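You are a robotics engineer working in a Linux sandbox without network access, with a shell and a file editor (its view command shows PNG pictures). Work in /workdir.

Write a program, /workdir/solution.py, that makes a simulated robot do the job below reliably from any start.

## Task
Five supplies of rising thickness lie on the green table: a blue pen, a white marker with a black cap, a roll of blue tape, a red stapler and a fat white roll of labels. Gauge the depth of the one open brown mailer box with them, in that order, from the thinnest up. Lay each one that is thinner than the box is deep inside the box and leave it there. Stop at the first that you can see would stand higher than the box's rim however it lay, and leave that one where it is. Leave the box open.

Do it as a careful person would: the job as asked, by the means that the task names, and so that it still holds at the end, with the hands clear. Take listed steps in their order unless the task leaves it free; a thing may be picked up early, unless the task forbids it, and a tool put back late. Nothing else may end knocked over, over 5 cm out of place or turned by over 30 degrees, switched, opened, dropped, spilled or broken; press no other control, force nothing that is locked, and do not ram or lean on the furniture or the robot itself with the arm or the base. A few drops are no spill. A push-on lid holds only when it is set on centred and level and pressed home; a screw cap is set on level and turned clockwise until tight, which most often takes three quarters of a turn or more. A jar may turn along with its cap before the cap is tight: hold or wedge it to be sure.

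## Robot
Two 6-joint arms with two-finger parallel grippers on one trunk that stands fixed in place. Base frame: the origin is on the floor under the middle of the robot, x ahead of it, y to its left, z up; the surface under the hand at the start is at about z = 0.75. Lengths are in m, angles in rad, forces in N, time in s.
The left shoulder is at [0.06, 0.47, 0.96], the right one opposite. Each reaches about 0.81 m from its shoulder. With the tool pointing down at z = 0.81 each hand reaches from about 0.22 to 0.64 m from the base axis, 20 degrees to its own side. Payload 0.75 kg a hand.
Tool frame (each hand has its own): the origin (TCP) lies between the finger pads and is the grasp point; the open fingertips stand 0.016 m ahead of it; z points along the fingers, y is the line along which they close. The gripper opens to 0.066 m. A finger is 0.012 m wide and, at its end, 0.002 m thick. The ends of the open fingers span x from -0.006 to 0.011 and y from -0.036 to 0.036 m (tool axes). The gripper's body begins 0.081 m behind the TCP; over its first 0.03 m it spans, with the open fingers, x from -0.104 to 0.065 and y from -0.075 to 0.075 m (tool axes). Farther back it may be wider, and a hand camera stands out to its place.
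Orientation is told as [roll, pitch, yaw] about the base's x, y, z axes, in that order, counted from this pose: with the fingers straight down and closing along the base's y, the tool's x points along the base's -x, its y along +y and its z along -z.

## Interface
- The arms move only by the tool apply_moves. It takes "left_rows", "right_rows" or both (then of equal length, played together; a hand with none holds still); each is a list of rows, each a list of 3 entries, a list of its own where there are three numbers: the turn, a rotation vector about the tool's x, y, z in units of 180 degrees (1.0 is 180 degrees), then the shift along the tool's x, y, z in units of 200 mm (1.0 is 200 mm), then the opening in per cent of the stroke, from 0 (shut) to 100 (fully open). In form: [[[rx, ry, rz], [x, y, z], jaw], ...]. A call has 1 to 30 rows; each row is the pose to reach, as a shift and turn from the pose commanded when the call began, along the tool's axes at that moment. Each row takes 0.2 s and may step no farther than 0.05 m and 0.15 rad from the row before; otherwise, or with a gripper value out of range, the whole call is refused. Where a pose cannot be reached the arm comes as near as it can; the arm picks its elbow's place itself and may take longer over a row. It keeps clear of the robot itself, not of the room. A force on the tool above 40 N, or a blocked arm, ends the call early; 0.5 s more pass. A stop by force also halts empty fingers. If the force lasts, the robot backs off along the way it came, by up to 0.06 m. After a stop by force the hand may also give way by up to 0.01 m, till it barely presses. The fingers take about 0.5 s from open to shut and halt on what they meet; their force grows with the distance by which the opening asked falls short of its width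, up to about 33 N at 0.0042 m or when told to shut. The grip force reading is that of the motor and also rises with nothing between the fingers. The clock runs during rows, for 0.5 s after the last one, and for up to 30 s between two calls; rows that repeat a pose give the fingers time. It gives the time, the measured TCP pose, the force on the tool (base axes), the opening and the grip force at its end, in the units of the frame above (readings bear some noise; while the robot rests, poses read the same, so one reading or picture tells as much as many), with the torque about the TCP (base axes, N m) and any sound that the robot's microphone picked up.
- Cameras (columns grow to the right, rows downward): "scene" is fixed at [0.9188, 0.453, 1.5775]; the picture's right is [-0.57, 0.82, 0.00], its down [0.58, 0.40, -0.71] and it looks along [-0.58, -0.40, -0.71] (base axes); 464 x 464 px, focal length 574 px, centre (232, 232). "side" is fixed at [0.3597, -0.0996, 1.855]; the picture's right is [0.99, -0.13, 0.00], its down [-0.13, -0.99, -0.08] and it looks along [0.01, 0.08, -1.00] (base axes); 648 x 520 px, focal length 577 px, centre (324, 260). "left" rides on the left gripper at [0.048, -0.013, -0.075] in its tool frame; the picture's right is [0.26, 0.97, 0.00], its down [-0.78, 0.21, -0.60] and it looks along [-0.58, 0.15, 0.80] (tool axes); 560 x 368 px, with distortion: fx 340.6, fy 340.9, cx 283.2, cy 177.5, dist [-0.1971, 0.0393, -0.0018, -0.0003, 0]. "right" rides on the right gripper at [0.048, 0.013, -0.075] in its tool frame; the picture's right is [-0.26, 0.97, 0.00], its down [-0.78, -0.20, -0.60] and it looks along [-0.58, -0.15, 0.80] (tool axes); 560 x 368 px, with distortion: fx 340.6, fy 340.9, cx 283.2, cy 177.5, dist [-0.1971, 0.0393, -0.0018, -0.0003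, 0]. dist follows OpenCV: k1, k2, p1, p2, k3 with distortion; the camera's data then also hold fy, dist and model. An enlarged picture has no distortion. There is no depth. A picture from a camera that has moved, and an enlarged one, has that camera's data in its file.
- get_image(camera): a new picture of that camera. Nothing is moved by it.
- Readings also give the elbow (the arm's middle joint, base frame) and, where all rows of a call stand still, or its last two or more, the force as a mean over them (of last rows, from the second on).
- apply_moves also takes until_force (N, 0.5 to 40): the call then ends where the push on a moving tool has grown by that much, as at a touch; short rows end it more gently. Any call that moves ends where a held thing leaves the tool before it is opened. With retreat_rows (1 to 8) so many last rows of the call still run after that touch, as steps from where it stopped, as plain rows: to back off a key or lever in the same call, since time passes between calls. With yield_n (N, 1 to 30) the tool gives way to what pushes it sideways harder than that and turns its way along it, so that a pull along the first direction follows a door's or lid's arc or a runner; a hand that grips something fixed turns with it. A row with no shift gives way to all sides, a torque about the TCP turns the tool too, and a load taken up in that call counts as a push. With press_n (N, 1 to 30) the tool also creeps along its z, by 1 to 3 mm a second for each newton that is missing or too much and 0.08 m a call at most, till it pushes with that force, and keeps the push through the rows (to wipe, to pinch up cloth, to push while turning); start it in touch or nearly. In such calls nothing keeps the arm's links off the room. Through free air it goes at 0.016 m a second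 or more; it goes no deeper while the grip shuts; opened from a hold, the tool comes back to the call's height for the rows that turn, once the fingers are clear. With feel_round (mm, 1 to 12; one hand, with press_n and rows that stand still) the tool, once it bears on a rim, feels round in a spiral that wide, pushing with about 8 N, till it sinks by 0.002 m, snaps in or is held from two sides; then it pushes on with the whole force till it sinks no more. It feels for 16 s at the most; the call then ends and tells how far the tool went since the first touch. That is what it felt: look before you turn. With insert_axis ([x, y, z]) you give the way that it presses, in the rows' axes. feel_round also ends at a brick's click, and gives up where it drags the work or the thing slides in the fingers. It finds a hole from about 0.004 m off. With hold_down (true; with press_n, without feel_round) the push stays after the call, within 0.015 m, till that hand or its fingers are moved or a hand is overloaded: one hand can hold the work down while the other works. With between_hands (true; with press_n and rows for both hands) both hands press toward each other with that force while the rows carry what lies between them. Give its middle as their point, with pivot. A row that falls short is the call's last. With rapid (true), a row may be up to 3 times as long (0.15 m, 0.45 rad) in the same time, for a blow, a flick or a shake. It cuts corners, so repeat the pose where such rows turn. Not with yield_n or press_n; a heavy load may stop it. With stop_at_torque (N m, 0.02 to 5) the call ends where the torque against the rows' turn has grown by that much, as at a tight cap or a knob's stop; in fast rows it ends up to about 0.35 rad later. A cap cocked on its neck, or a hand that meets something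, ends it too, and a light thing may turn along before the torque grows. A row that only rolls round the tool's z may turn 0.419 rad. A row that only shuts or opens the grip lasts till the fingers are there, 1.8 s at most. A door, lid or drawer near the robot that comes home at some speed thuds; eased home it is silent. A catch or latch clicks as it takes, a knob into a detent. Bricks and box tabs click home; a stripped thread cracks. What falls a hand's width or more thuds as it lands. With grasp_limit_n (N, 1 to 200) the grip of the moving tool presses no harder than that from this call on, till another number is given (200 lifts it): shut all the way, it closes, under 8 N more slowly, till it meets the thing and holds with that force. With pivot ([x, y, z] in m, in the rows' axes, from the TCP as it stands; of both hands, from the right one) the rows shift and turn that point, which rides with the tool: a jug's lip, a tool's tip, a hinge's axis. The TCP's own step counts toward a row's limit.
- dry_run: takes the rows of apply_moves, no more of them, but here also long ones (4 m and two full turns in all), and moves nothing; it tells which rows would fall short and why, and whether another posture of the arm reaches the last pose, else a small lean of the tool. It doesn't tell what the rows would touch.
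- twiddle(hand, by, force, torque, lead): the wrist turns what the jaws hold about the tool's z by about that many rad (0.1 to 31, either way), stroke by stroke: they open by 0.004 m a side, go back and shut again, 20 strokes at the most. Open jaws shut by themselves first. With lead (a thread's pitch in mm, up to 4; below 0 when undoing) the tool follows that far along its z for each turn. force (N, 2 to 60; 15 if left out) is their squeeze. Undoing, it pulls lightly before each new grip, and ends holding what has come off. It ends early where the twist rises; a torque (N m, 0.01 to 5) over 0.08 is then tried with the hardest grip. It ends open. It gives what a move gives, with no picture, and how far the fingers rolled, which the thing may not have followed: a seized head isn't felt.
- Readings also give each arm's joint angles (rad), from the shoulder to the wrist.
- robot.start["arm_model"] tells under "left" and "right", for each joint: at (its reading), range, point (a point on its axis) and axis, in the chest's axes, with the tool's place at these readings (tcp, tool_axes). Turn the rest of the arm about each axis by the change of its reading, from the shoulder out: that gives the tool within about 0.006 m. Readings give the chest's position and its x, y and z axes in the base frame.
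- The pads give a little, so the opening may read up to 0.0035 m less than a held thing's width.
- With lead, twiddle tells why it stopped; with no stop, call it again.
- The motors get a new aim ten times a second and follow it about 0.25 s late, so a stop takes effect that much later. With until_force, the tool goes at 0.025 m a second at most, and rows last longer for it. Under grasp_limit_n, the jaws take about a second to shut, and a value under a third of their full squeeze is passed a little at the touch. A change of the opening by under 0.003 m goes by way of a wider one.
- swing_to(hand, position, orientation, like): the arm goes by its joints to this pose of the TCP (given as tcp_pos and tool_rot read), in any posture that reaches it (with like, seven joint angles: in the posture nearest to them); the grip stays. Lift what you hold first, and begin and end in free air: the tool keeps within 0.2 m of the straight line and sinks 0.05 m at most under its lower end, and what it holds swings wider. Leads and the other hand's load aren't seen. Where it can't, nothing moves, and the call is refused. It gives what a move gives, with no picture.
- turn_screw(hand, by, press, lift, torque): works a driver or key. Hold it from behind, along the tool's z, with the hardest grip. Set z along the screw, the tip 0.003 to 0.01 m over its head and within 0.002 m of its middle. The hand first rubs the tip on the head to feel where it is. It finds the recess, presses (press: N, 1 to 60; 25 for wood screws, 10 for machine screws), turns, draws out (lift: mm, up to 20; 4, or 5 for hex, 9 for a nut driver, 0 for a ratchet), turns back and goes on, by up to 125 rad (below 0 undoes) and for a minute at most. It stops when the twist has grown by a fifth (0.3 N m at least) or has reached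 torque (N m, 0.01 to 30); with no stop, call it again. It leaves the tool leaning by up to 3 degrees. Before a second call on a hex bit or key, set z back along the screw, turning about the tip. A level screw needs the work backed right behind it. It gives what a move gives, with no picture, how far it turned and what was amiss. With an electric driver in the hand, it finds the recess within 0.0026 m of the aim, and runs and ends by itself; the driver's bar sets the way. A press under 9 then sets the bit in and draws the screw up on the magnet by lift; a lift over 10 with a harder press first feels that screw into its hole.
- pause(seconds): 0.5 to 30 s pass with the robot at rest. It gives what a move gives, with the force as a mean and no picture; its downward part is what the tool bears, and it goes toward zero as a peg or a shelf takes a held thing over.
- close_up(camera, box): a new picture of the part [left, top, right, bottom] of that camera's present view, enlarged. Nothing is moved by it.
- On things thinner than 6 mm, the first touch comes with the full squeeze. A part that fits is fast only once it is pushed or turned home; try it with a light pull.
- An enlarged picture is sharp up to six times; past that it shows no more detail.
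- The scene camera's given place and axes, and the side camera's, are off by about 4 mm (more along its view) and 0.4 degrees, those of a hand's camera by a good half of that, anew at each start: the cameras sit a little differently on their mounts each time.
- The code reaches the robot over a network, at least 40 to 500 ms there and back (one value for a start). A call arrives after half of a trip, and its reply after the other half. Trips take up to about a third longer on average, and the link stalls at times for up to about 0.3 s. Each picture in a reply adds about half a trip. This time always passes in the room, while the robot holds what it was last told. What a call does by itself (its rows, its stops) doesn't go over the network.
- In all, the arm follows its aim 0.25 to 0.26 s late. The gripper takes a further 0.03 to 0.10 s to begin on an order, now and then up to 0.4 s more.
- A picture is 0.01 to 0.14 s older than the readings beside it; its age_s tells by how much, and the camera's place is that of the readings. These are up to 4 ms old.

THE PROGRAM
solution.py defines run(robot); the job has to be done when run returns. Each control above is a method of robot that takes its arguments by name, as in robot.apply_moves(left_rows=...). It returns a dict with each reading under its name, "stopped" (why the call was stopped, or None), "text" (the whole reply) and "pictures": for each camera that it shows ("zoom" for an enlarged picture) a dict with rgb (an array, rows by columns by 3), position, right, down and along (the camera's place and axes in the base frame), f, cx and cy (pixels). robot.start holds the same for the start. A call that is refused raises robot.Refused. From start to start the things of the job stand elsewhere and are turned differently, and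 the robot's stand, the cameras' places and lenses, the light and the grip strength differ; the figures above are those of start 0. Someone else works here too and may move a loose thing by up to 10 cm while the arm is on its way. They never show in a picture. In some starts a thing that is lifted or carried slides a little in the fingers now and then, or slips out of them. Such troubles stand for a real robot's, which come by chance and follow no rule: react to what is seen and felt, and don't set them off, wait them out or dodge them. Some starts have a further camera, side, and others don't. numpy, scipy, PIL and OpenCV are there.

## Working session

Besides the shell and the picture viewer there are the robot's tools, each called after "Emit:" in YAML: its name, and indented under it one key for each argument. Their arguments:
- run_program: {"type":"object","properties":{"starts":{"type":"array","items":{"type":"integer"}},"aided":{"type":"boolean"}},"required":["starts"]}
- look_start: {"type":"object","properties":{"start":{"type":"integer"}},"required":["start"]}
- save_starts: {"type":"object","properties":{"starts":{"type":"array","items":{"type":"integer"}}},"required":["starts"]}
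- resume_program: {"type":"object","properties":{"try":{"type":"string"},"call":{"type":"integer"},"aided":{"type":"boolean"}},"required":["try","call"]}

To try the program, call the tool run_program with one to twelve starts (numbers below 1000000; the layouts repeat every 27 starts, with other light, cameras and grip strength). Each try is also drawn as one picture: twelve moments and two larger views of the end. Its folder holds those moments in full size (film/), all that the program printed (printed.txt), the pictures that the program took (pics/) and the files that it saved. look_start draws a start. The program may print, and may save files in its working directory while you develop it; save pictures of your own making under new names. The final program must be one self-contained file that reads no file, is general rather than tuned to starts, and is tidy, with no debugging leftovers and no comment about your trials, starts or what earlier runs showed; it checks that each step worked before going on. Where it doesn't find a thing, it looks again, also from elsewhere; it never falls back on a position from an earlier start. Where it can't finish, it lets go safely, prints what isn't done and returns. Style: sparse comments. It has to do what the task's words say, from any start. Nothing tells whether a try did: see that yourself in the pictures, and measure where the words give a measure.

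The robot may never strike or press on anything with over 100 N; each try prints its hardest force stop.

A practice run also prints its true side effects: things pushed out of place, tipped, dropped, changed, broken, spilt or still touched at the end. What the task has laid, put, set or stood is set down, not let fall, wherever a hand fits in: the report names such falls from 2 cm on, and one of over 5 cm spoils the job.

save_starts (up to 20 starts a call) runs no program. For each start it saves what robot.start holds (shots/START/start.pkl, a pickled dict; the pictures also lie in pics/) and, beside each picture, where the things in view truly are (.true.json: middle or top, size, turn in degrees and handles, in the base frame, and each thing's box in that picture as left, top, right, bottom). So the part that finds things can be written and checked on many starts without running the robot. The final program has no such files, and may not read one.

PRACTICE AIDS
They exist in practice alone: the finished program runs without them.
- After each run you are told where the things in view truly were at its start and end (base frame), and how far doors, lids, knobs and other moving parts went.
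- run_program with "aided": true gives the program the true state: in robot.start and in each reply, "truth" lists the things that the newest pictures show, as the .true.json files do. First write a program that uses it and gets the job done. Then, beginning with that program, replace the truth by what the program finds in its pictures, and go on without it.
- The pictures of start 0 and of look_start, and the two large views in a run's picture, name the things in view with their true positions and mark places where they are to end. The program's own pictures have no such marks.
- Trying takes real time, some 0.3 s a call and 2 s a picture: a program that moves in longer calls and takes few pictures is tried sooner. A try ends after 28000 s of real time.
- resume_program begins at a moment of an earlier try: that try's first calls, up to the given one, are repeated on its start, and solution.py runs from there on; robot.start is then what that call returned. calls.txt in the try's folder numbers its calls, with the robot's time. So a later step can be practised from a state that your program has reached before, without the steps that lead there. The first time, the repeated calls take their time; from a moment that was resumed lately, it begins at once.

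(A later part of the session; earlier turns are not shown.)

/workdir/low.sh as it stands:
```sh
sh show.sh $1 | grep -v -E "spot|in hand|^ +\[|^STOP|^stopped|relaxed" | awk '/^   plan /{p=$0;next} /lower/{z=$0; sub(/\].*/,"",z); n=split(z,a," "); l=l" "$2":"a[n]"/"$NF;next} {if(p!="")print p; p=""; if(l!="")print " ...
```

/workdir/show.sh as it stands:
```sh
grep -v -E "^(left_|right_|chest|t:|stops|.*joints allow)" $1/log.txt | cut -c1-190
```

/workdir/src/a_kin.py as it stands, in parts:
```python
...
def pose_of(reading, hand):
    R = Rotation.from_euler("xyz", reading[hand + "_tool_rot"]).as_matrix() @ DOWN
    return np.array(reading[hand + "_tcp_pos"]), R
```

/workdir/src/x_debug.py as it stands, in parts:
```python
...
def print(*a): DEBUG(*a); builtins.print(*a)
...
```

Emit:
run_program:
  starts: [116,120,132,118,121,122,123,124]
  aided: true

```text
start 116: the program ran to its end; ended at 505 s after 274 calls; force stops 0; side effects: none; picture: runs/038_start116/film.png
truly, at the start (base frame, m): pen middle [0.278, 0.147, 0.755], turned -21.0 degrees; mailer box top [0.599, -0.016, 0.753], turned 0.0 degrees; marker pen middle [0.337, -0.067, 0.759], turned -84.0 degrees; masking tape middle [0.331, 0.318, 0.762], turned 39.0 degrees; stapler middle [0.296, -0.245, 0.766], turned -148.0 degrees; dust flap middle [0.432, 0.159, 0.981], turned to 0.0 degrees (shut 0.0, open 60.0); stapler arm middle [0.295, -0.246, 0.791], turned to -0.0 degrees (shut 0.0, open 9.0); mailer box lid middle [0.599, 0.191, 0.97], turned to 112.2 degrees (shut 0.0, open 112.0); front flap middle [0.599, 0.259, 1.148], turned to 90.0 degrees (shut 0.0, open 90.0); mailer box middle [0.599, -0.015, 0.792], turned 0.0 degrees; label roll middle [0.269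, -0.45, 0.803], turned -90.0 degrees
truly, at the end (base frame, m): pen middle [0.604, 0.026, 0.758], turned -170.0 degrees; mailer box top [0.6, -0.02, 0.753], turned 0.0 degrees; marker pen middle [0.526, 0.054, 0.762], turned 11.0 degrees; masking tape middle [0.64, -0.038, 0.765], turned -97.0 degrees; stapler middle [0.53, -0.076, 0.769], turned 129.0 degrees; label roll middle [0.269, -0.45, 0.803], turned -90.0 degrees; dust flap middle [0.432, 0.158, 0.98], turned to 0.4 degrees (shut 0.0, open 60.0)
truly, parts that move: dust flap turns from 0 (shut) to 60 (open) degrees: 0 at the start, 0 to 0.4 on the way, 0.4 at the end; stapler arm turns from 0 (shut) to 9 (open) degrees: -0 at the start, -0 to 0.4 on the way, -0 at the end; mailer box lid turns from 0 (shut) to 112 (open) degrees: 112.2 at the start, 112.2 to 113.2 on the way, 113.2 at the end; front flap turns from 0 (shut) to 90 (open) degrees: 90 at the start, 0 to 90.1 on the way, 90.1 at the end; dust flap turns from 0 (shut) to 60 (open) degrees: 0 at the start, 0 to 0 on the way, 0 at the end; dust flap turns from 0 (shut) to 60 (open) degrees: 0 at the start, 0 to 0 on the way, 0 at the end; front flap turns from 0 (shut) to 90 (open) degrees: 0 at the start, 0 to 0 on the way, 0 at the end; front flap turns from 0 (shut) to 90 (open) degrees: 90 at the start, 90 to 90 on the way, 90 at the end
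The box is 79 mm deep: it takes the pen, marker, tape, stapler.
Trying again: the fingers did not get the pen.
Trying again: the fingers did not get the pen.
Done.

start 120: the program ran to its end; ended at 290 s after 151 calls; force stops 0; side effects: none; picture: runs/038_start120/film.png
truly, at the start (base frame, m): pen middle [0.268, 0.098, 0.755], turned -133.0 degrees; mailer box top [0.597, 0.003, 0.753], turned -124.0 degrees; marker pen middle [0.284, -0.059, 0.759], turned -158.0 degrees; masking tape middle [0.313, 0.33, 0.762], turned -163.0 degrees; stapler middle [0.28, -0.199, 0.766], turned 107.0 degrees; stapler arm middle [0.28, -0.198, 0.791], turned to -0.0 degrees (shut 0.0, open 9.0); dust flap middle [0.65, -0.234, 0.981], turned to 0.0 degrees (shut 0.0, open 60.0); mailer box middle [0.598, 0.002, 0.792], turned -124.0 degrees; label roll middle [0.233, -0.45, 0.803], turned -90.0 degrees; mailer box lid middle [0.77, -0.112, 0.97], turned to 112.2 degrees (shut 0.0, open 112.0)
truly, at the end (base frame, m): pen middle [0.492, -0.003, 0.759], turned -156.0 degrees; mailer box top [0.599, 0.003, 0.753], turned -124.0 degrees; marker pen middle [0.63, -0.106, 0.762], turned -118.0 degrees; masking tape middle [0.618, 0.078, 0.765], turned -55.0 degrees; stapler middle [0.554, -0.051, 0.769], turned 13.0 degrees; label roll middle [0.233, -0.45, 0.803], turned -90.0 degrees
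truly, parts that move: stapler arm turns from 0 (shut) to 9 (open) degrees: -0 at the start, -0 to 1.4 on the way, -0 at the end; dust flap turns from 0 (shut) to 60 (open) degrees: 0 at the start, 0 to 0.3 on the way, 0.3 at the end; mailer box lid turns from 0 (shut) to 112 (open) degrees: 112.2 at the start, 112.2 to 115.8 on the way, 115.8 at the end; dust flap turns from 0 (shut) to 60 (open) degrees: 0 at the start, 0 to 0.1 on the way, 0.1 at the end; dust flap turns from 0 (shut) to 60 (open) degrees: 0 at the start, 0 to 0.1 on the way, 0.1 at the end; front flap turns from 0 (shut) to 90 (open) degrees: 0 at the start, 0 to 0 on the way, 0 at the end; mailer box lid turns from 0 (shut) to 112 (open) degrees: 112.2 at the start, 112.2 to 112.4 on the way, 112.4 at the end; mailer box lid turns from 0 (shut) to 112 (open) degrees: -0 at the start, -0 to -0 on the way, -0 at the end
The box is 80 mm deep: it takes the pen, marker, tape, stapler.
Done.

start 132: the program ran to its end; ended at 372 s after 188 calls; force stops 0; side effects: none; picture: runs/038_start132/film.png
truly, at the start (base frame, m): pen middle [0.265, 0.288, 0.755], turned 122.0 degrees; mailer box top [0.569, 0.123, 0.753], turned 168.0 degrees; marker pen middle [0.267, 0.1, 0.759], turned 8.0 degrees; masking tape middle [0.336, 0.482, 0.762], turned -83.0 degrees; stapler middle [0.239, -0.086, 0.766], turned -61.0 degrees; dust flap middle [0.37, -0.015, 0.981], turned to 0.0 degrees (shut 0.0, open 60.0); stapler arm middle [0.24, -0.087, 0.791], turned to -0.0 degrees (shut 0.0, open 9.0); mailer box lid middle [0.527, -0.08, 0.97], turned to 112.2 degrees (shut 0.0, open 112.0); front flap middle [0.514, -0.147, 1.148], turned to 90.0 degrees (shut 0.0, open 90.0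); mailer box middle [0.569, 0.122, 0.792], turned 168.0 degrees; label roll middle [0.243, -0.35, 0.803], turned -90.0 degrees; dust flap middle [0.698, -0.082, 0.981], turned to 0.0 degrees (shut 0.0, open 60.0); bagged navy top middle [0.617, 0.527, 0.782], turned -88.0 degrees
truly, at the end (base frame, m): pen middle [0.635, 0.179, 0.758], turned -19.0 degrees; mailer box top [0.569, 0.123, 0.753], turned 168.0 degrees; marker pen middle [0.489, 0.097, 0.762], turned 143.0 degrees; masking tape middle [0.639, 0.06, 0.765], turned -6.0 degrees; stapler middle [0.511, 0.187, 0.769], turned -51.0 degrees; label roll middle [0.243, -0.35, 0.803], turned -90.0 degrees; dust flap middle [0.37, -0.016, 0.981], turned to 0.2 degrees (shut 0.0, open 60.0)
truly, parts that move: dust flap turns from 0 (shut) to 60 (open) degrees: 0 at the start, 0 to 0.2 on the way, 0.2 at the end; stapler arm turns from 0 (shut) to 9 (open) degrees: -0 at the start, -0 to 0.7 on the way, -0 at the end; mailer box lid turns from 0 (shut) to 112 (open) degrees: 112.2 at the start, 112.2 to 112.4 on the way, 112.4 at the end; front flap turns from 0 (shut) to 90 (open) degrees: 90 at the start, 0 to 90 on the way, 0 at the end; dust flap turns from 0 (shut) to 60 (open) degrees: 0 at the start, 0 to 0.2 on the way, 0.2 at the end; dust flap turns from 0 (shut) to 60 (open) degrees: 0 at the start, 0 to 0.2 on the way, 0.2 at the end; front flap turns from 0 (shut) to 90 (open) degrees: 0 at the start, 0 to 0 on the way, 0 at the end; front flap turns from 0 (shut) to 90 (open) degrees: 90 at the start, 90 to 90 on the way, 90 at the end
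The box is 81 mm deep: it takes the pen, marker, tape, stapler.
Done.

start 118: the program ran to its end; ended at 330 s after 184 calls; force stops 1, the hardest at 40 N; side effects: none; picture: runs/038_start118/film.png
truly, at the start (base frame, m): pen middle [0.355, -0.025, 0.755], turned -79.0 degrees; mailer box top [0.665, -0.145, 0.753], turned -94.0 degrees; marker pen middle [0.295, -0.197, 0.759], turned 32.0 degrees; masking tape middle [0.426, 0.233, 0.762], turned 108.0 degrees; stapler middle [0.306, -0.371, 0.766], turned 115.0 degrees; stapler arm middle [0.305, -0.37, 0.791], turned to -0.0 degrees (shut 0.0, open 9.0); label roll middle [0.284, -0.6, 0.803], turned -90.0 degrees; mailer box middle [0.666, -0.145, 0.792], turned -94.0 degrees; dust flap middle [0.828, -0.324, 0.981], turned to 0.0 degrees (shut 0.0, open 60.0)
truly, at the end (base frame, m): pen middle [0.71, -0.114, 0.758], turned -174.0 degrees; mailer box top [0.665, -0.145, 0.753], turned -94.0 degrees; marker pen middle [0.715, -0.215, 0.762], turned 68.0 degrees; masking tape middle [0.614, -0.056, 0.765], turned -11.0 degrees; stapler middle [0.628, -0.209, 0.769], turned -141.0 degrees
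truly, parts that move: stapler arm turns from 0 (shut) to 9 (open) degrees: -0 at the start, -0 to 0.9 on the way, -0 at the end; dust flap turns from 0 (shut) to 60 (open) degrees: 0 at the start, 0 to 0 on the way, 0 at the end; mailer box lid turns from 0 (shut) to 112 (open) degrees: 112.2 at the start, 112.2 to 112.2 on the way, 112.2 at the end; dust flap turns from 0 (shut) to 60 (open) degrees: 0 at the start, 0 to 0.1 on the way, 0.1 at the end; dust flap turns from 0 (shut) to 60 (open) degrees: 0 at the start, 0 to 0.1 on the way, 0.1 at the end; front flap turns from 0 (shut) to 90 (open) degrees: 0 at the start, 0 to 0 on the way, 0 at the end; front flap turns from 0 (shut) to 90 (open) degrees: 90 at the start, 90 to 90 on the way, 90 at the end; mailer box lid turns from 0 (shut) to 112 (open) degrees: -0 at the start, -0 to -0 on the way, -0 at the end
The box is 80 mm deep: it takes the pen, marker, tape, stapler.
Done.

start 121: the program ran to its end; ended at 292 s after 151 calls; force stops 0; side effects: none; picture: runs/038_start121/film.png
truly, at the start (base frame, m): pen middle [0.34, 0.0, 0.755], turned -96.0 degrees; mailer box top [0.55, -0.018, 0.753], turned -84.0 degrees; marker pen middle [0.244, -0.05, 0.759], turned -117.0 degrees; masking tape middle [0.366, 0.359, 0.762], turned -55.0 degrees; stapler middle [0.257, -0.278, 0.766], turned 161.0 degrees; stapler arm middle [0.256, -0.278, 0.791], turned to -0.0 degrees (shut 0.0, open 9.0); mailer box middle [0.551, -0.018, 0.792], turned -84.0 degrees; label roll middle [0.271, -0.45, 0.803], turned -90.0 degrees; dust flap middle [0.741, -0.168, 0.981], turned to 0.0 degrees (shut 0.0, open 60.0)
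truly, at the end (base frame, m): pen middle [0.577, -0.014, 0.758], turned 171.0 degrees; mailer box top [0.55, -0.021, 0.753], turned -84.0 degrees; marker pen middle [0.505, -0.126, 0.762], turned -10.0 degrees; masking tape middle [0.546, 0.073, 0.765], turned -131.0 degrees; stapler middle [0.545, -0.068, 0.769], turned -12.0 degrees; label roll middle [0.271, -0.45, 0.803], turned -90.0 degrees
truly, parts that move: stapler arm turns from 0 (shut) to 9 (open) degrees: -0 at the start, -0 to 0.2 on the way, -0 at the end; dust flap turns from 0 (shut) to 60 (open) degrees: 0 at the start, 0 to 0.2 on the way, 0.2 at the end; mailer box lid turns from 0 (shut) to 112 (open) degrees: 112.2 at the start, 112.2 to 112.7 on the way, 112.7 at the end; dust flap turns from 0 (shut) to 60 (open) degrees: 0 at the start, 0 to 0.1 on the way, 0.1 at the end; dust flap turns from 0 (shut) to 60 (open) degrees: 0 at the start, 0 to 0.1 on the way, 0.1 at the end; front flap turns from 0 (shut) to 90 (open) degrees: 0 at the start, 0 to 0 on the way, 0 at the end; front flap turns from 0 (shut) to 90 (open) degrees: 90 at the start, 90 to 90 on the way, 90 at the end; front flap turns from 0 (shut) to 90 (open) degrees: 0 at the start, 0 to 90 on the way, 0 at the end
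The box is 80 mm deep: it takes the pen, marker, tape, stapler.
Done.

start 122: the program ran to its end; ended at 442 s after 228 calls; force stops 0; side effects: none; picture: runs/038_start122/film.png
truly, at the start (base frame, m): pen middle [0.325, 0.082, 0.755], turned 130.0 degrees; mailer box top [0.623, 0.059, 0.753], turned 163.0 degrees; marker pen middle [0.279, -0.075, 0.759], turned -31.0 degrees; masking tape middle [0.289, 0.373, 0.762], turned 21.0 degrees; stapler middle [0.374, -0.289, 0.766], turned 167.0 degrees; dust flap middle [0.412, -0.06, 0.981], turned to 0.0 degrees (shut 0.0, open 60.0); mailer box lid middle [0.562, -0.139, 0.97], turned to 112.2 degrees (shut 0.0, open 112.0); stapler arm middle [0.373, -0.289, 0.791], turned to -0.0 degrees (shut 0.0, open 9.0); front flap middle [0.543, -0.204, 1.148], turned to 90.0 degrees (shut 0.0, open 90.0); label roll middle [0.32, -0.399, 0.803], turned -90.0 degrees; mailer box middle [0.623, 0.058, 0.792], turned 163.0 degrees; bagged grey top middle [0.579, -0.341, 0.783], turned -91.0 degrees
truly, at the end (base frame, m): pen middle [0.657, 0.085, 0.758], turned 25.0 degrees; mailer box top [0.623, 0.059, 0.753], turned 163.0 degrees; marker pen middle [0.618, 0.001, 0.763], turned -123.0 degrees; masking tape middle [0.527, 0.02, 0.765], turned 123.0 degrees; stapler middle [0.581, 0.141, 0.769], turned -170.0 degrees; label roll middle [0.32, -0.399, 0.803], turned -90.0 degrees; dust flap middle [0.412, -0.06, 0.981], turned to 0.1 degrees (shut 0.0, open 60.0)
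truly, parts that move: dust flap turns from 0 (shut) to 60 (open) degrees: 0 at the start, 0 to 0.1 on the way, 0.1 at the end; mailer box lid turns from 0 (shut) to 112 (open) degrees: 112.2 at the start, 112.2 to 112.3 on the way, 112.3 at the end; stapler arm turns from 0 (shut) to 9 (open) degrees: -0 at the start, -0 to 0.4 on the way, -0 at the end; front flap turns from 0 (shut) to 90 (open) degrees: 90 at the start, 0 to 90 on the way, 0 at the end; front flap turns from 0 (shut) to 90 (open) degrees: 0 at the start, 0 to 0 on the way, 0 at the end; mailer box lid turns from 0 (shut) to 112 (open) degrees: 112.2 at the start, 112.2 to 112.2 on the way, 112.2 at the end; dust flap turns from 0 (shut) to 60 (open) degrees: 0 at the start, 0 to 0.1 on the way, 0.1 at the end; dust flap turns from 0 (shut) to 60 (open) degrees: 0 at the start, 0 to 0.1 on the way, 0.1 at the end
The box is 79 mm deep: it takes the pen, marker, tape, stapler.
Done.

start 123: the program crashed; ended at 0 s after 0 calls; force stops 0; side effects: none; picture: runs/038_start123/film.png
truly, at the start (base frame, m): pen middle [0.308, 0.038, 0.755], turned 130.0 degrees; mailer box top [0.54, -0.078, 0.753], turned -90.0 degrees; marker pen middle [0.3, -0.155, 0.759], turned 179.0 degrees; masking tape middle [0.454, 0.336, 0.762], turned 74.0 degrees; stapler middle [0.422, -0.341, 0.766], turned 147.0 degrees; mailer box middle [0.541, -0.078, 0.792], turned -90.0 degrees; stapler arm middle [0.421, -0.34, 0.791], turned to -0.0 degrees (shut 0.0, open 9.0); dust flap middle [0.714, 0.091, 0.981], turned to 0.0 degrees (shut 0.0, open 60.0); dust flap middle [0.717, -0.244, 0.981], turned to 0.0 degrees (shut 0.0, open 60.0); label roll middle [0.325, -0.5, 0.803],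 turned -90.0 degrees; mailer box lid middle [0.747, -0.076, 0.97], turned to 112.2 degrees (shut 0.0, open 112.0)
truly, at the end (base frame, m): pen middle [0.308, 0.038, 0.755], turned 130.0 degrees; mailer box top [0.54, -0.078, 0.753], turned -90.0 degrees; marker pen middle [0.3, -0.155, 0.759], turned 179.0 degrees; masking tape middle [0.454, 0.336, 0.762], turned 74.0 degrees; stapler middle [0.422, -0.341, 0.766], turned 147.0 degrees; mailer box middle [0.541, -0.078, 0.792], turned -90.0 degrees; stapler arm middle [0.421, -0.34, 0.791], turned to -0.0 degrees (shut 0.0, open 9.0); dust flap middle [0.714, 0.091, 0.981], turned to 0.0 degrees (shut 0.0, open 60.0); dust flap middle [0.717, -0.244, 0.981], turned to 0.0 degrees (shut 0.0, open 60.0); label roll middle [0.325, -0.5, 0.803], turned -90.0 degrees; mailer box lid middle [0.747, -0.076, 0.97], turned to 112.2 degrees (shut 0.0, open 112.0)
truly, parts that move: stapler arm turns from 0 (shut) to 9 (open) degrees: -0 at the start, -0 to -0 on the way, -0 at the end; dust flap turns from 0 (shut) to 60 (open) degrees: 0 at the start, 0 to 0 on the way, 0 at the end; dust flap turns from 0 (shut) to 60 (open) degrees: 0 at the start, 0 to 0 on the way, 0 at the end; mailer box lid turns from 0 (shut) to 112 (open) degrees: 112.2 at the start, 112.2 to 112.2 on the way, 112.2 at the end
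^^^^^^^^^^^^^^^^^^^^^^^
  File "solution.py", line 886, in climb
    best = np.argsort(-score(Y.reshape(-1, X.shape[1])).reshape(len(X), -1), 1)[:, :4]
                       ~~~~~^^^^^^^^^^^^^^^^^^^^^^^^^^^
  File "solution.py", line 1177, in <lambda>
    (x,), (score,) = climb(lambda Y: box_match(view, edges, Y, use), x[None], np.array(spread), 10, rng)
                                     ~~~~~~~~~^^^^^^^^^^^^^^^^^^^^^
  File "solution.py", line 1160, in box_match
    support = view.support(edges, *(box_points(X, *(e[:, 0] + t * e[:, 1] for e in (BODY_EDGES, LID_EDGES)))[:, use]
                                    for t in (0, 0.005)))
  File "solution.py", line 877, in support
    found = self.read(edges, pixels)
  File "solution.py", line 859, in read
    rows = pixels.reshape(-1, *pixels.shape[-2:]).astype(np.float32)
           ~~~~~~~~~~~~~~^^^^^^^^^^^^^^^^^^^^^^^^
ValueError: cannot reshape array of size 0 into shape (0,2)

During handling of the above exception, another exception occurred:

Traceback (most recent call last):
  File "solution.py", line 1850, in run
    _run(Spy(robot))
    ~~~~^^^^^^^^^^^^
  File "solution.py", line 1797, in run
    job.finish()
    ~~~~~~~~~~^^
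  File "solution.py", line 1784, in finish
    return self.withdraw()
           ~~~~~~~~~~~~~^^
  File "solution.py", line 1552, in withdraw
    arm.park()
    ~~~~~~~~^^
  File "solution.py", line 1473, in park
    self.go(*rest)
    ~~~~~~~^^^^^^^
  File "solution.py", line 1366, in go
    path = route(space, self.goal, q, self.rng)
  File "solution.py", line 458, in route
    at_ends = space.clearances(ends) - 0.003
              ~~~~~~~~~~~~~~~~^^^^^^
  File "solution.py", line 370, in clearances
    return np.stack([gaps.min(1) for gaps in self.gaps(q)], 1)
                                             ~~~~~~~~~^^^
  File "solution.py", line 364, in gaps
    fixed = np.minimum(self.world.fixed_distance(C), self.world.other_arm_distance(self.hand, C))
                       ~~~~~~~~~~~~~~~~~~~~~~~~~^^^
  File "solution.py", line 295, in fixed_distance
    return np.minimum(self.box.distance(P), slab(P, (-0.3, -0.6, 0), (0.18, 0.6, TABLE + 0.083)) + 0.003)
                      ^^^^^^^^^^^^^^^^^
AttributeError: 'NoneType' object has no attribute 'distance'

start 124: the program ran to its end; ended at 495 s after 233 calls; force stops 0; side effects: none; picture: runs/038_start124/film.png
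truly, at the start (base frame, m): pen middle [0.292, 0.249, 0.755], turned 20.0 degrees; mailer box top [0.563, 0.021, 0.753], turned 176.0 degrees; marker pen middle [0.279, -0.043, 0.759], turned 20.0 degrees; masking tape middle [0.359, 0.369, 0.762], turned -80.0 degrees; stapler middle [0.374, -0.246, 0.766], turned -95.0 degrees; dust flap middle [0.385, -0.143, 0.981], turned to 0.0 degrees (shut 0.0, open 60.0); mailer box lid middle [0.549, -0.186, 0.97], turned to 112.2 degrees (shut 0.0, open 112.0); stapler arm middle [0.374, -0.247, 0.791], turned to -0.0 degrees (shut 0.0, open 9.0); front flap middle [0.545, -0.254, 1.148], turned to 90.0 degrees (shut 0.0, open 90.0); label roll middle [0.271, -0.35, 0.803], turned -90.0 degrees; mailer box middle [0.563, 0.02, 0.792], turned 176.0 degrees; dust flap middle [0.718, -0.165, 0.981], turned to 0.0 degrees (shut 0.0, open 60.0); bagged grey top middle [0.579, -0.341, 0.783], turned -91.0 degrees; bagged light blue top middle [0.579, -0.372, 0.798], turned -88.0 degrees; bagged black top middle [0.607, -0.334, 0.764], turned -92.0 degrees; bagged navy top middle [0.617, 0.527, 0.782], turned -88.0 degrees
truly, at the end (base frame, m): pen middle [0.482, 0.01, 0.759], turned -63.0 degrees; mailer box top [0.571, 0.007, 0.753], turned 176.0 degrees; marker pen middle [0.579, -0.058, 0.761], turned -157.0 degrees; masking tape middle [0.649, 0.062, 0.765], turned -16.0 degrees; stapler middle [0.527, 0.078, 0.769], turned -60.0 degrees; label roll middle [0.271, -0.35, 0.803], turned -90.0 degrees; dust flap middle [0.384, -0.273, 0.885], turned to 1.5 degrees (shut 0.0, open 60.0)
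truly, parts that move: dust flap turns from 0 (shut) to 60 (open) degrees: 0 at the start, 0 to 0.1 on the way, 0.1 at the end; mailer box lid turns from 0 (shut) to 112 (open) degrees: 112.2 at the start, 112.2 to 172.7 on the way, 172.4 at the end; stapler arm turns from 0 (shut) to 9 (open) degrees: -0 at the start, -0 to 6.9 on the way, -0 at the end; front flap turns from 0 (shut) to 90 (open) degrees: 90 at the start, 0 to 90 on the way, 0 at the end; dust flap turns from 0 (shut) to 60 (open) degrees: 0 at the start, 0 to 0.1 on the way, 0.1 at the end; dust flap turns from 0 (shut) to 60 (open) degrees: 0 at the start, 0 to 1.5 on the way, 1.5 at the end; front flap turns from 0 (shut) to 90 (open) degrees: 0 at the start, 0 to 0 on the way, 0 at the end; front flap turns from 0 (shut) to 90 (open) degrees: 0 at the start, 0 to 0 on the way, 0 at the end
The box is 80 mm deep: it takes the pen, marker, tape, stapler.
Trying again: the stapler met something before it was down.
Done.
```

```bash
cd /workdir; sh low.sh runs/038_start124 | sed -n '/===== stapler/,$p' | cut -c1-170; python t_jolt.py 038 | head -8
```

```text
===== stapler
go left room [  45.   28.  103. 1012. ends [ 47. 124. len 915 s e [-0.24  2.14
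box [0.567 0.022 [176.3 112.2 0.0801 0.61 False | err [4. 1. 0.3 lid 112.2
   plan stapler [ 0.969  1.     0.206 -0.017 -0.001  0.168  0.    -0.025  0.053 -0.051 -1.037 -0.    -0.008 1.28
   relay stapler [-0.91   0.    -0.738 -0.471  0.009  0.005  0.    -0.056 -0.074  0.061 -3.979  0.     0.    0.54
go right room [   2.   36.   71. 1012. ends [83.  2. len 831 s e [0.3 1.9
  follow stapler [ 3.3  3.4 -0.1  3.4 0.3 0.48 | err [ 2. -1. -1 tilt 0 z [0.75, 0.782
   lower 14:15.2/5.4 11:11.3/5.0 8:8.3/6.4 5:5.5/6.6 2:2.3/5.6 -1:0.4/9.5 -4:0.2/14.4
  width 0.0376 short 0.2
  lay at [0.293 0.054 2.304 0.75  sink 0.0
go right room [15. 41. 67. 19. ends [15. 51. len 1395 s e [0.95 0.69
box [0.567 0.018 [176.2 112.  0.0805 0.49 False | err [ 4. -3. 0.2 lid 112.2
  swing -0.0 0 planned slope 0.0 | err [-3.  0. 0 tilt 7 z [0.825, 0.871
go right room [41. 35. 68. 72. ends [50. 41. len 69 s e [1.02 0.8 
   lower 14:18./6.7 11:15.4/7.1 8:15.1/9.9 5:12.8/10.6 2:10.1/12.5 -1:8.9/10.8 -4:8.7/11.9 -7:8.5/15.1
  before release 0.0297 | err [-5. -7. 0 tilt 1 z [0.752, 0.785
  follow stapler [-1.4 14.8  2.4  2.8 0.33 0.56 | err [-7.  7. 2 tilt 0 z [0.75, 0.782
go right room [  45.   31.   78. 1012. ends [59. 83. len 825 s e [-0.24  2.14
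box [0.567 0.019 [176.2 111.9 0.0806 0.61 False | err [ 4. -2. 0.2 lid 112.2
   plan stapler [ 0.969 -1.     0.206 -0.017 -0.002  0.166  0.    -0.     0.053 -0.052 -1.029 -0.    -0.03  0.12
go left room [  48.   38.  111. 1012. ends [124.  65. len 477 s e [0.44 1.69
  follow stapler [-0.2  5.9 -2.4  7.2 0.48 0.48 | err [-7.  6. -3 tilt 0 z [0.75, 0.782
   lower 14:15./6.1 11:10.5/5.1 8:8.2/5.2 5:5./5.8 2:1.7/6.1 -1:-0.3/8.8 -4:-0.3/14.0
  width 0.0377 short -0.3
  lay at [0.522 0.067 2.046 0.753 sink 0.001
go left room [43. 39. 63. 40. ends [44. 50. len 576 s e [0.96 0.67
box [0.567 0.021 [176.4 112.2 0.0804 0.53 False | err [4. 0. 0.4 lid 112.2
  swing -0.0 0 planned slope -0.0 | err [0. 3. -2 tilt 3 z [0.802, 0.842
go left room [33. 38. 64. 53. ends [49. 33. len 72 s e [1.03 0.77
   lower 14:30.4/12.9
Trying again: the stapler met something before it was down.
   plan stapler [ 0.969  0.     0.206 -0.017 -0.002  0.166  0.    -0.     0.058 -0.048  2.104 -0.234  0.1   1.05
  lay at [ 0.519  0.066 -1.127  0.753 sink 0.016
box [0.568 0.019 [176.1 112.2 0.0811 0.57 False | err [ 5. -2. 0.1 lid 112.8
  swing 0.0 0 planned slope -0.23 | err [-7. 16. 176 tilt 0 z [0.753, 0.786
go left room [20. 43. 50. 45. ends [43. 20. len 414 s e [1.05 0.66
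   lower 14:18.3/10.8 11:16.6/6.3 8:15.5/5.3 5:14.3/11.8 2:12.3/14.2
  before release 0.0352 | err [ -7. -11. -5 tilt 4 z [0.753, 0.788
  follow stapler [ 7.  10.7  0.1 -1.4 0.3 0.56 | err [-1. -1. -4 tilt 0 z [0.753, 0.785
go left room [  49.   53.   59. 1012. ends [ 72. 124. len 972 s e [-0.24  2.14
box [0.576 0.013 [176.5 175.8 0.0806 0.57 True | err [5. 6. 0.5 lid 172.4
Done.Traceback (most recent call last):
  File "/workdir/t_jolt.py", line 5, in <module>
    L=open(run+'/log.txt').read().split('\n'); low=[]; boxed=False
      ~~~~^^^^^^^^^^^^^^^^
FileNotFoundError: [Errno 2] No such file or directory: 'runs/038_start123/log.txt'
```

```bash
cd /workdir && cat > t_lid.py <<'E'
import pickle,glob,sys,os
for run in sys.argv[1:]:
    last=None
    for f in sorted(glob.glob(f'runs/{run}/r*.pkl')):
        d=pickle.load(open(f,'rb')); T=d.get('truth') or []
        top=d['all'].get('top',{}).get('top'); lid=d['all'].get('mailer box lid',{}).get('now')
        if last is None or top!=last[0] or (lid and last[1] and abs(lid-last[1])>.4): print(run,prev if last else '','->',os.path.basename(f),top,lid); last=top,lid
        prev=os.path.basename(f)
E
python t_lid.py 038_start120 038_start116 038_start121 038_start124
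```

```text
038_start120  -> r000_start.pkl [0.597, 0.003, 0.753] 112.2
038_start120 r130_right.pkl -> r142_right.pkl [0.599, 0.003, 0.753] 115.8
038_start116  -> r000_start.pkl [0.599, -0.016, 0.753] 112.2
038_start116 r130_right.pkl -> r134_right.pkl [0.6, -0.02, 0.753] 112.8
038_start116 r265_right.pkl -> r269_right.pkl [0.6, -0.02, 0.753] 113.2
038_start121  -> r000_start.pkl [0.55, -0.018, 0.753] None
038_start121 r032_right.pkl -> r036_right.pkl [0.55, -0.021, 0.753] 112.4
038_start124  -> r000_start.pkl [0.563, 0.021, 0.753] 112.2
038_start124 r208_left.pkl -> r212_side.pkl [0.563, 0.021, 0.753] 112.8
038_start124 r214_left.pkl -> r223_left.pkl [0.563, 0.021, 0.753] 172.4
038_start124 r227_left.pkl -> r232_side.pkl [0.571, 0.007, 0.753] 172.4
```

```bash
cd /workdir && cat v_pics.py; ls runs/038_start124/r2*.pkl | tr '\n' ' '; python v_pics.py 038_start124:204 038_start124:206 038_start124:207 038_start124:208 038_start124:212 038_start124:213 038_start124:214 038_start124:223 2>&1 | tail -3; sed -n '/===== stapler/,$p' runs/038_start124/log.txt | tail -42 | cut -c1-170
```

```text
from lib import *
ims=[]
for a in sys.argv[1:]:
    run,n=a.split(':'); f,g=runpic('runs/'+run,int(n)); im=cv2.imread(g); im=cv2.resize(im,(460,int(460*im.shape[0]/im.shape[1])),interpolation=cv2.INTER_AREA); cv2.putText(im,a,(4,14),0,.5,(255,0,255),1); ims.append(im)
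cv2.imwrite('v/c2.png',grid(ims,3))
runs/038_start124/r200_left.pkl runs/038_start124/r206_side.pkl runs/038_start124/r207_scene.pkl runs/038_start124/r208_left.pkl runs/038_start124/r212_side.pkl runs/038_start124/r213_scene.pkl runs/038_start124/r214_left.pkl runs/038_start124/r223_left.pkl runs/038_start124/r227_left.pkl runs/038_start124/r232_side.pkl runs/038_start124/r233_scene.pkl   File "/workdir/lib.py", line 35, in runpic
    k=[int(os.path.basename(f)[1:4]) for f in F].index(n); assert F[k].split('_')[-1][:-4]==P[k].split('_')[-1][:-4]
ValueError: 204 is not in list
   in hand [-4.59 -1.78 -3.58  0.   -0.02] [0.13 0.13 0.13 0.18 0.18 0.12 0.22 0.19 0.22 0.18 0.16 0.22 0.13 0.13 0.1 ]
  lay at [0.522 0.067 2.046 0.753] sink 0.001
go left room [43. 39. 63. 40.] ends [44. 50.] len 576 s e [0.96 0.67]
      [206 side t=443 cpu=89]
      [207 scene t=443 cpu=90]
box [0.567 0.021] [176.4 112.2] 0.0804 0.53 False | err [4. 0.] 0.4 lid 112.2
      [208 left t=443 cpu=90]
   in hand -0.1 steep 0.06 0.4
  swing -0.0 0 planned slope -0.0 | err [0. 3.] -2 tilt 3 z [0.802, 0.842]
go left room [33. 38. 64. 53.] ends [49. 33.] len 72 s e [1.03 0.77]
   lower 14 pos [ -1.7 -11.3  30.4] [-6.6, -0.2, 12.9]
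   relaxed [ -0.8 -11.7  32.5] [-4.4, 3.4, -3.3]
Trying again: the stapler met something before it was down.
   plan stapler [ 0.969  0.     0.206 -0.017 -0.002  0.166  0.    -0.     0.058 -0.048  2.104 -0.234  0.1  ] 1.05
  lay at [ 0.519  0.066 -1.127  0.753] sink 0.016
      [212 side t=449 cpu=91]
      [213 scene t=449 cpu=91]
box [0.568 0.019] [176.1 112.2] 0.0811 0.57 False | err [ 5. -2.] 0.1 lid 112.8
      [214 left t=449 cpu=91]
   in hand 0.0 steep 0.0 0.42
  swing 0.0 0 planned slope -0.23 | err [-7. 16.] 176 tilt 0 z [0.753, 0.786]
go left room [20. 43. 50. 45.] ends [43. 20.] len 414 s e [1.05 0.66]
   lower 14 pos [ 1.1 -1.  18.3] [-20.3, 19.0, 10.8]
   lower 11 pos [ 3.2 -0.8 16.6] [9.0, -9.7, 6.3]
   lower 8 pos [ 5.  -0.5 15.5] [2.9, -4.1, 5.3]
   lower 5 pos [ 5.4 -0.3 14.3] [-10.9, 10.9, 11.8]
   lower 2 pos [ 6.6 -0.2 12.3] [-1.1, 2.7, 14.2]
   relaxed [ 8.5 -2.  16. ] [-6.7, 5.9, -3.9]
      [223 left t=468 cpu=93]
  before release 0.0352 | err [ -7. -11.] -5 tilt 4 z [0.753, 0.788]
      [227 left t=474 cpu=93]
  follow stapler [ 7.  10.7  0.1 -1.4] 0.3 0.56 | err [-1. -1.] -4 tilt 0 z [0.753, 0.785]
go left room [  49.   53.   59. 1012.] ends [ 72. 124.] len 972 s e [-0.24  2.14]
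      [232 side t=494 cpu=93]
      [233 scene t=494 cpu=93]
box [0.576 0.013] [176.5 175.8] 0.0806 0.57 True | err [5. 6.] 0.5 lid 172.4
  spot tape [0.65  0.061 0.    0.75 ] 1.62 | err [ 1. -1.] 0 tilt 0 z [0.753, 0.778]
  spot stapler [0.528 0.073 5.229 0.75 ] 1.28 | err [ 1. -5.] -0 tilt 0 z [0.753, 0.785]
  spot labels [ 0.27  -0.351  0.     0.75 ] 1.25 | err [-1. -1.] 0 tilt 0 z [0.75, 0.856]
  spot marker [ 0.582 -0.06   3.536  0.75 ] 1.37 | err [ 3. -2.] -0 tilt 36 z [0.748, 0.775]
  spot pen [0.48  0.009 5.19  0.75 ] 1.21 | err [-2. -1.] 0 tilt 72 z [0.752, 0.766]
Done.
```

```bash
cd /workdir && python v_pics.py 038_start124:200 038_start124:207 038_start124:208 038_start124:213 038_start124:214 038_start124:223; python - <<'E'
from lib import *
for n in (200,208,214,223):
    d=pickle.load(open(f'runs/038_start124/r{n}_left.pkl','rb')); p,R=pose_of(d,'left'); t=d['all']['stapler']
    print(n,p,R[:,2],d['left_gripper_width'],t['centre'],t['foot_top_z'],t['tilt'],'rel',(np.array(t['centre'])-p)@R*1000, d['all']['stapler arm']['now'])
E
```

```text
200 [0.294 0.068 0.767] [ 0.109 -0.127 -0.986] 0.0377 [0.3, 0.063, 0.766] [0.75, 0.782] 0 rel [-7.457  1.681  2.688] -0.0
208 [0.519 0.068 0.868] [ 0.095 -0.121 -0.988] 0.0353 [0.522, 0.064, 0.822] [0.802, 0.842] 3 rel [ 1.67  -0.605 46.081] -0.0
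214 [0.521 0.056 0.807] [ 0.116 -0.16  -0.98 ] 0.0349 [0.526, 0.05, 0.769] [0.753, 0.786] 0 rel [ 0.292  0.221 39.12 ] 3.6
223 [0.527 0.068 0.807] [ 0.147 -0.033 -0.989] 0.0352 [0.526, 0.077, 0.77] [0.753, 0.788] 4 rel [-11.866   0.83   36.078] 2.0
```

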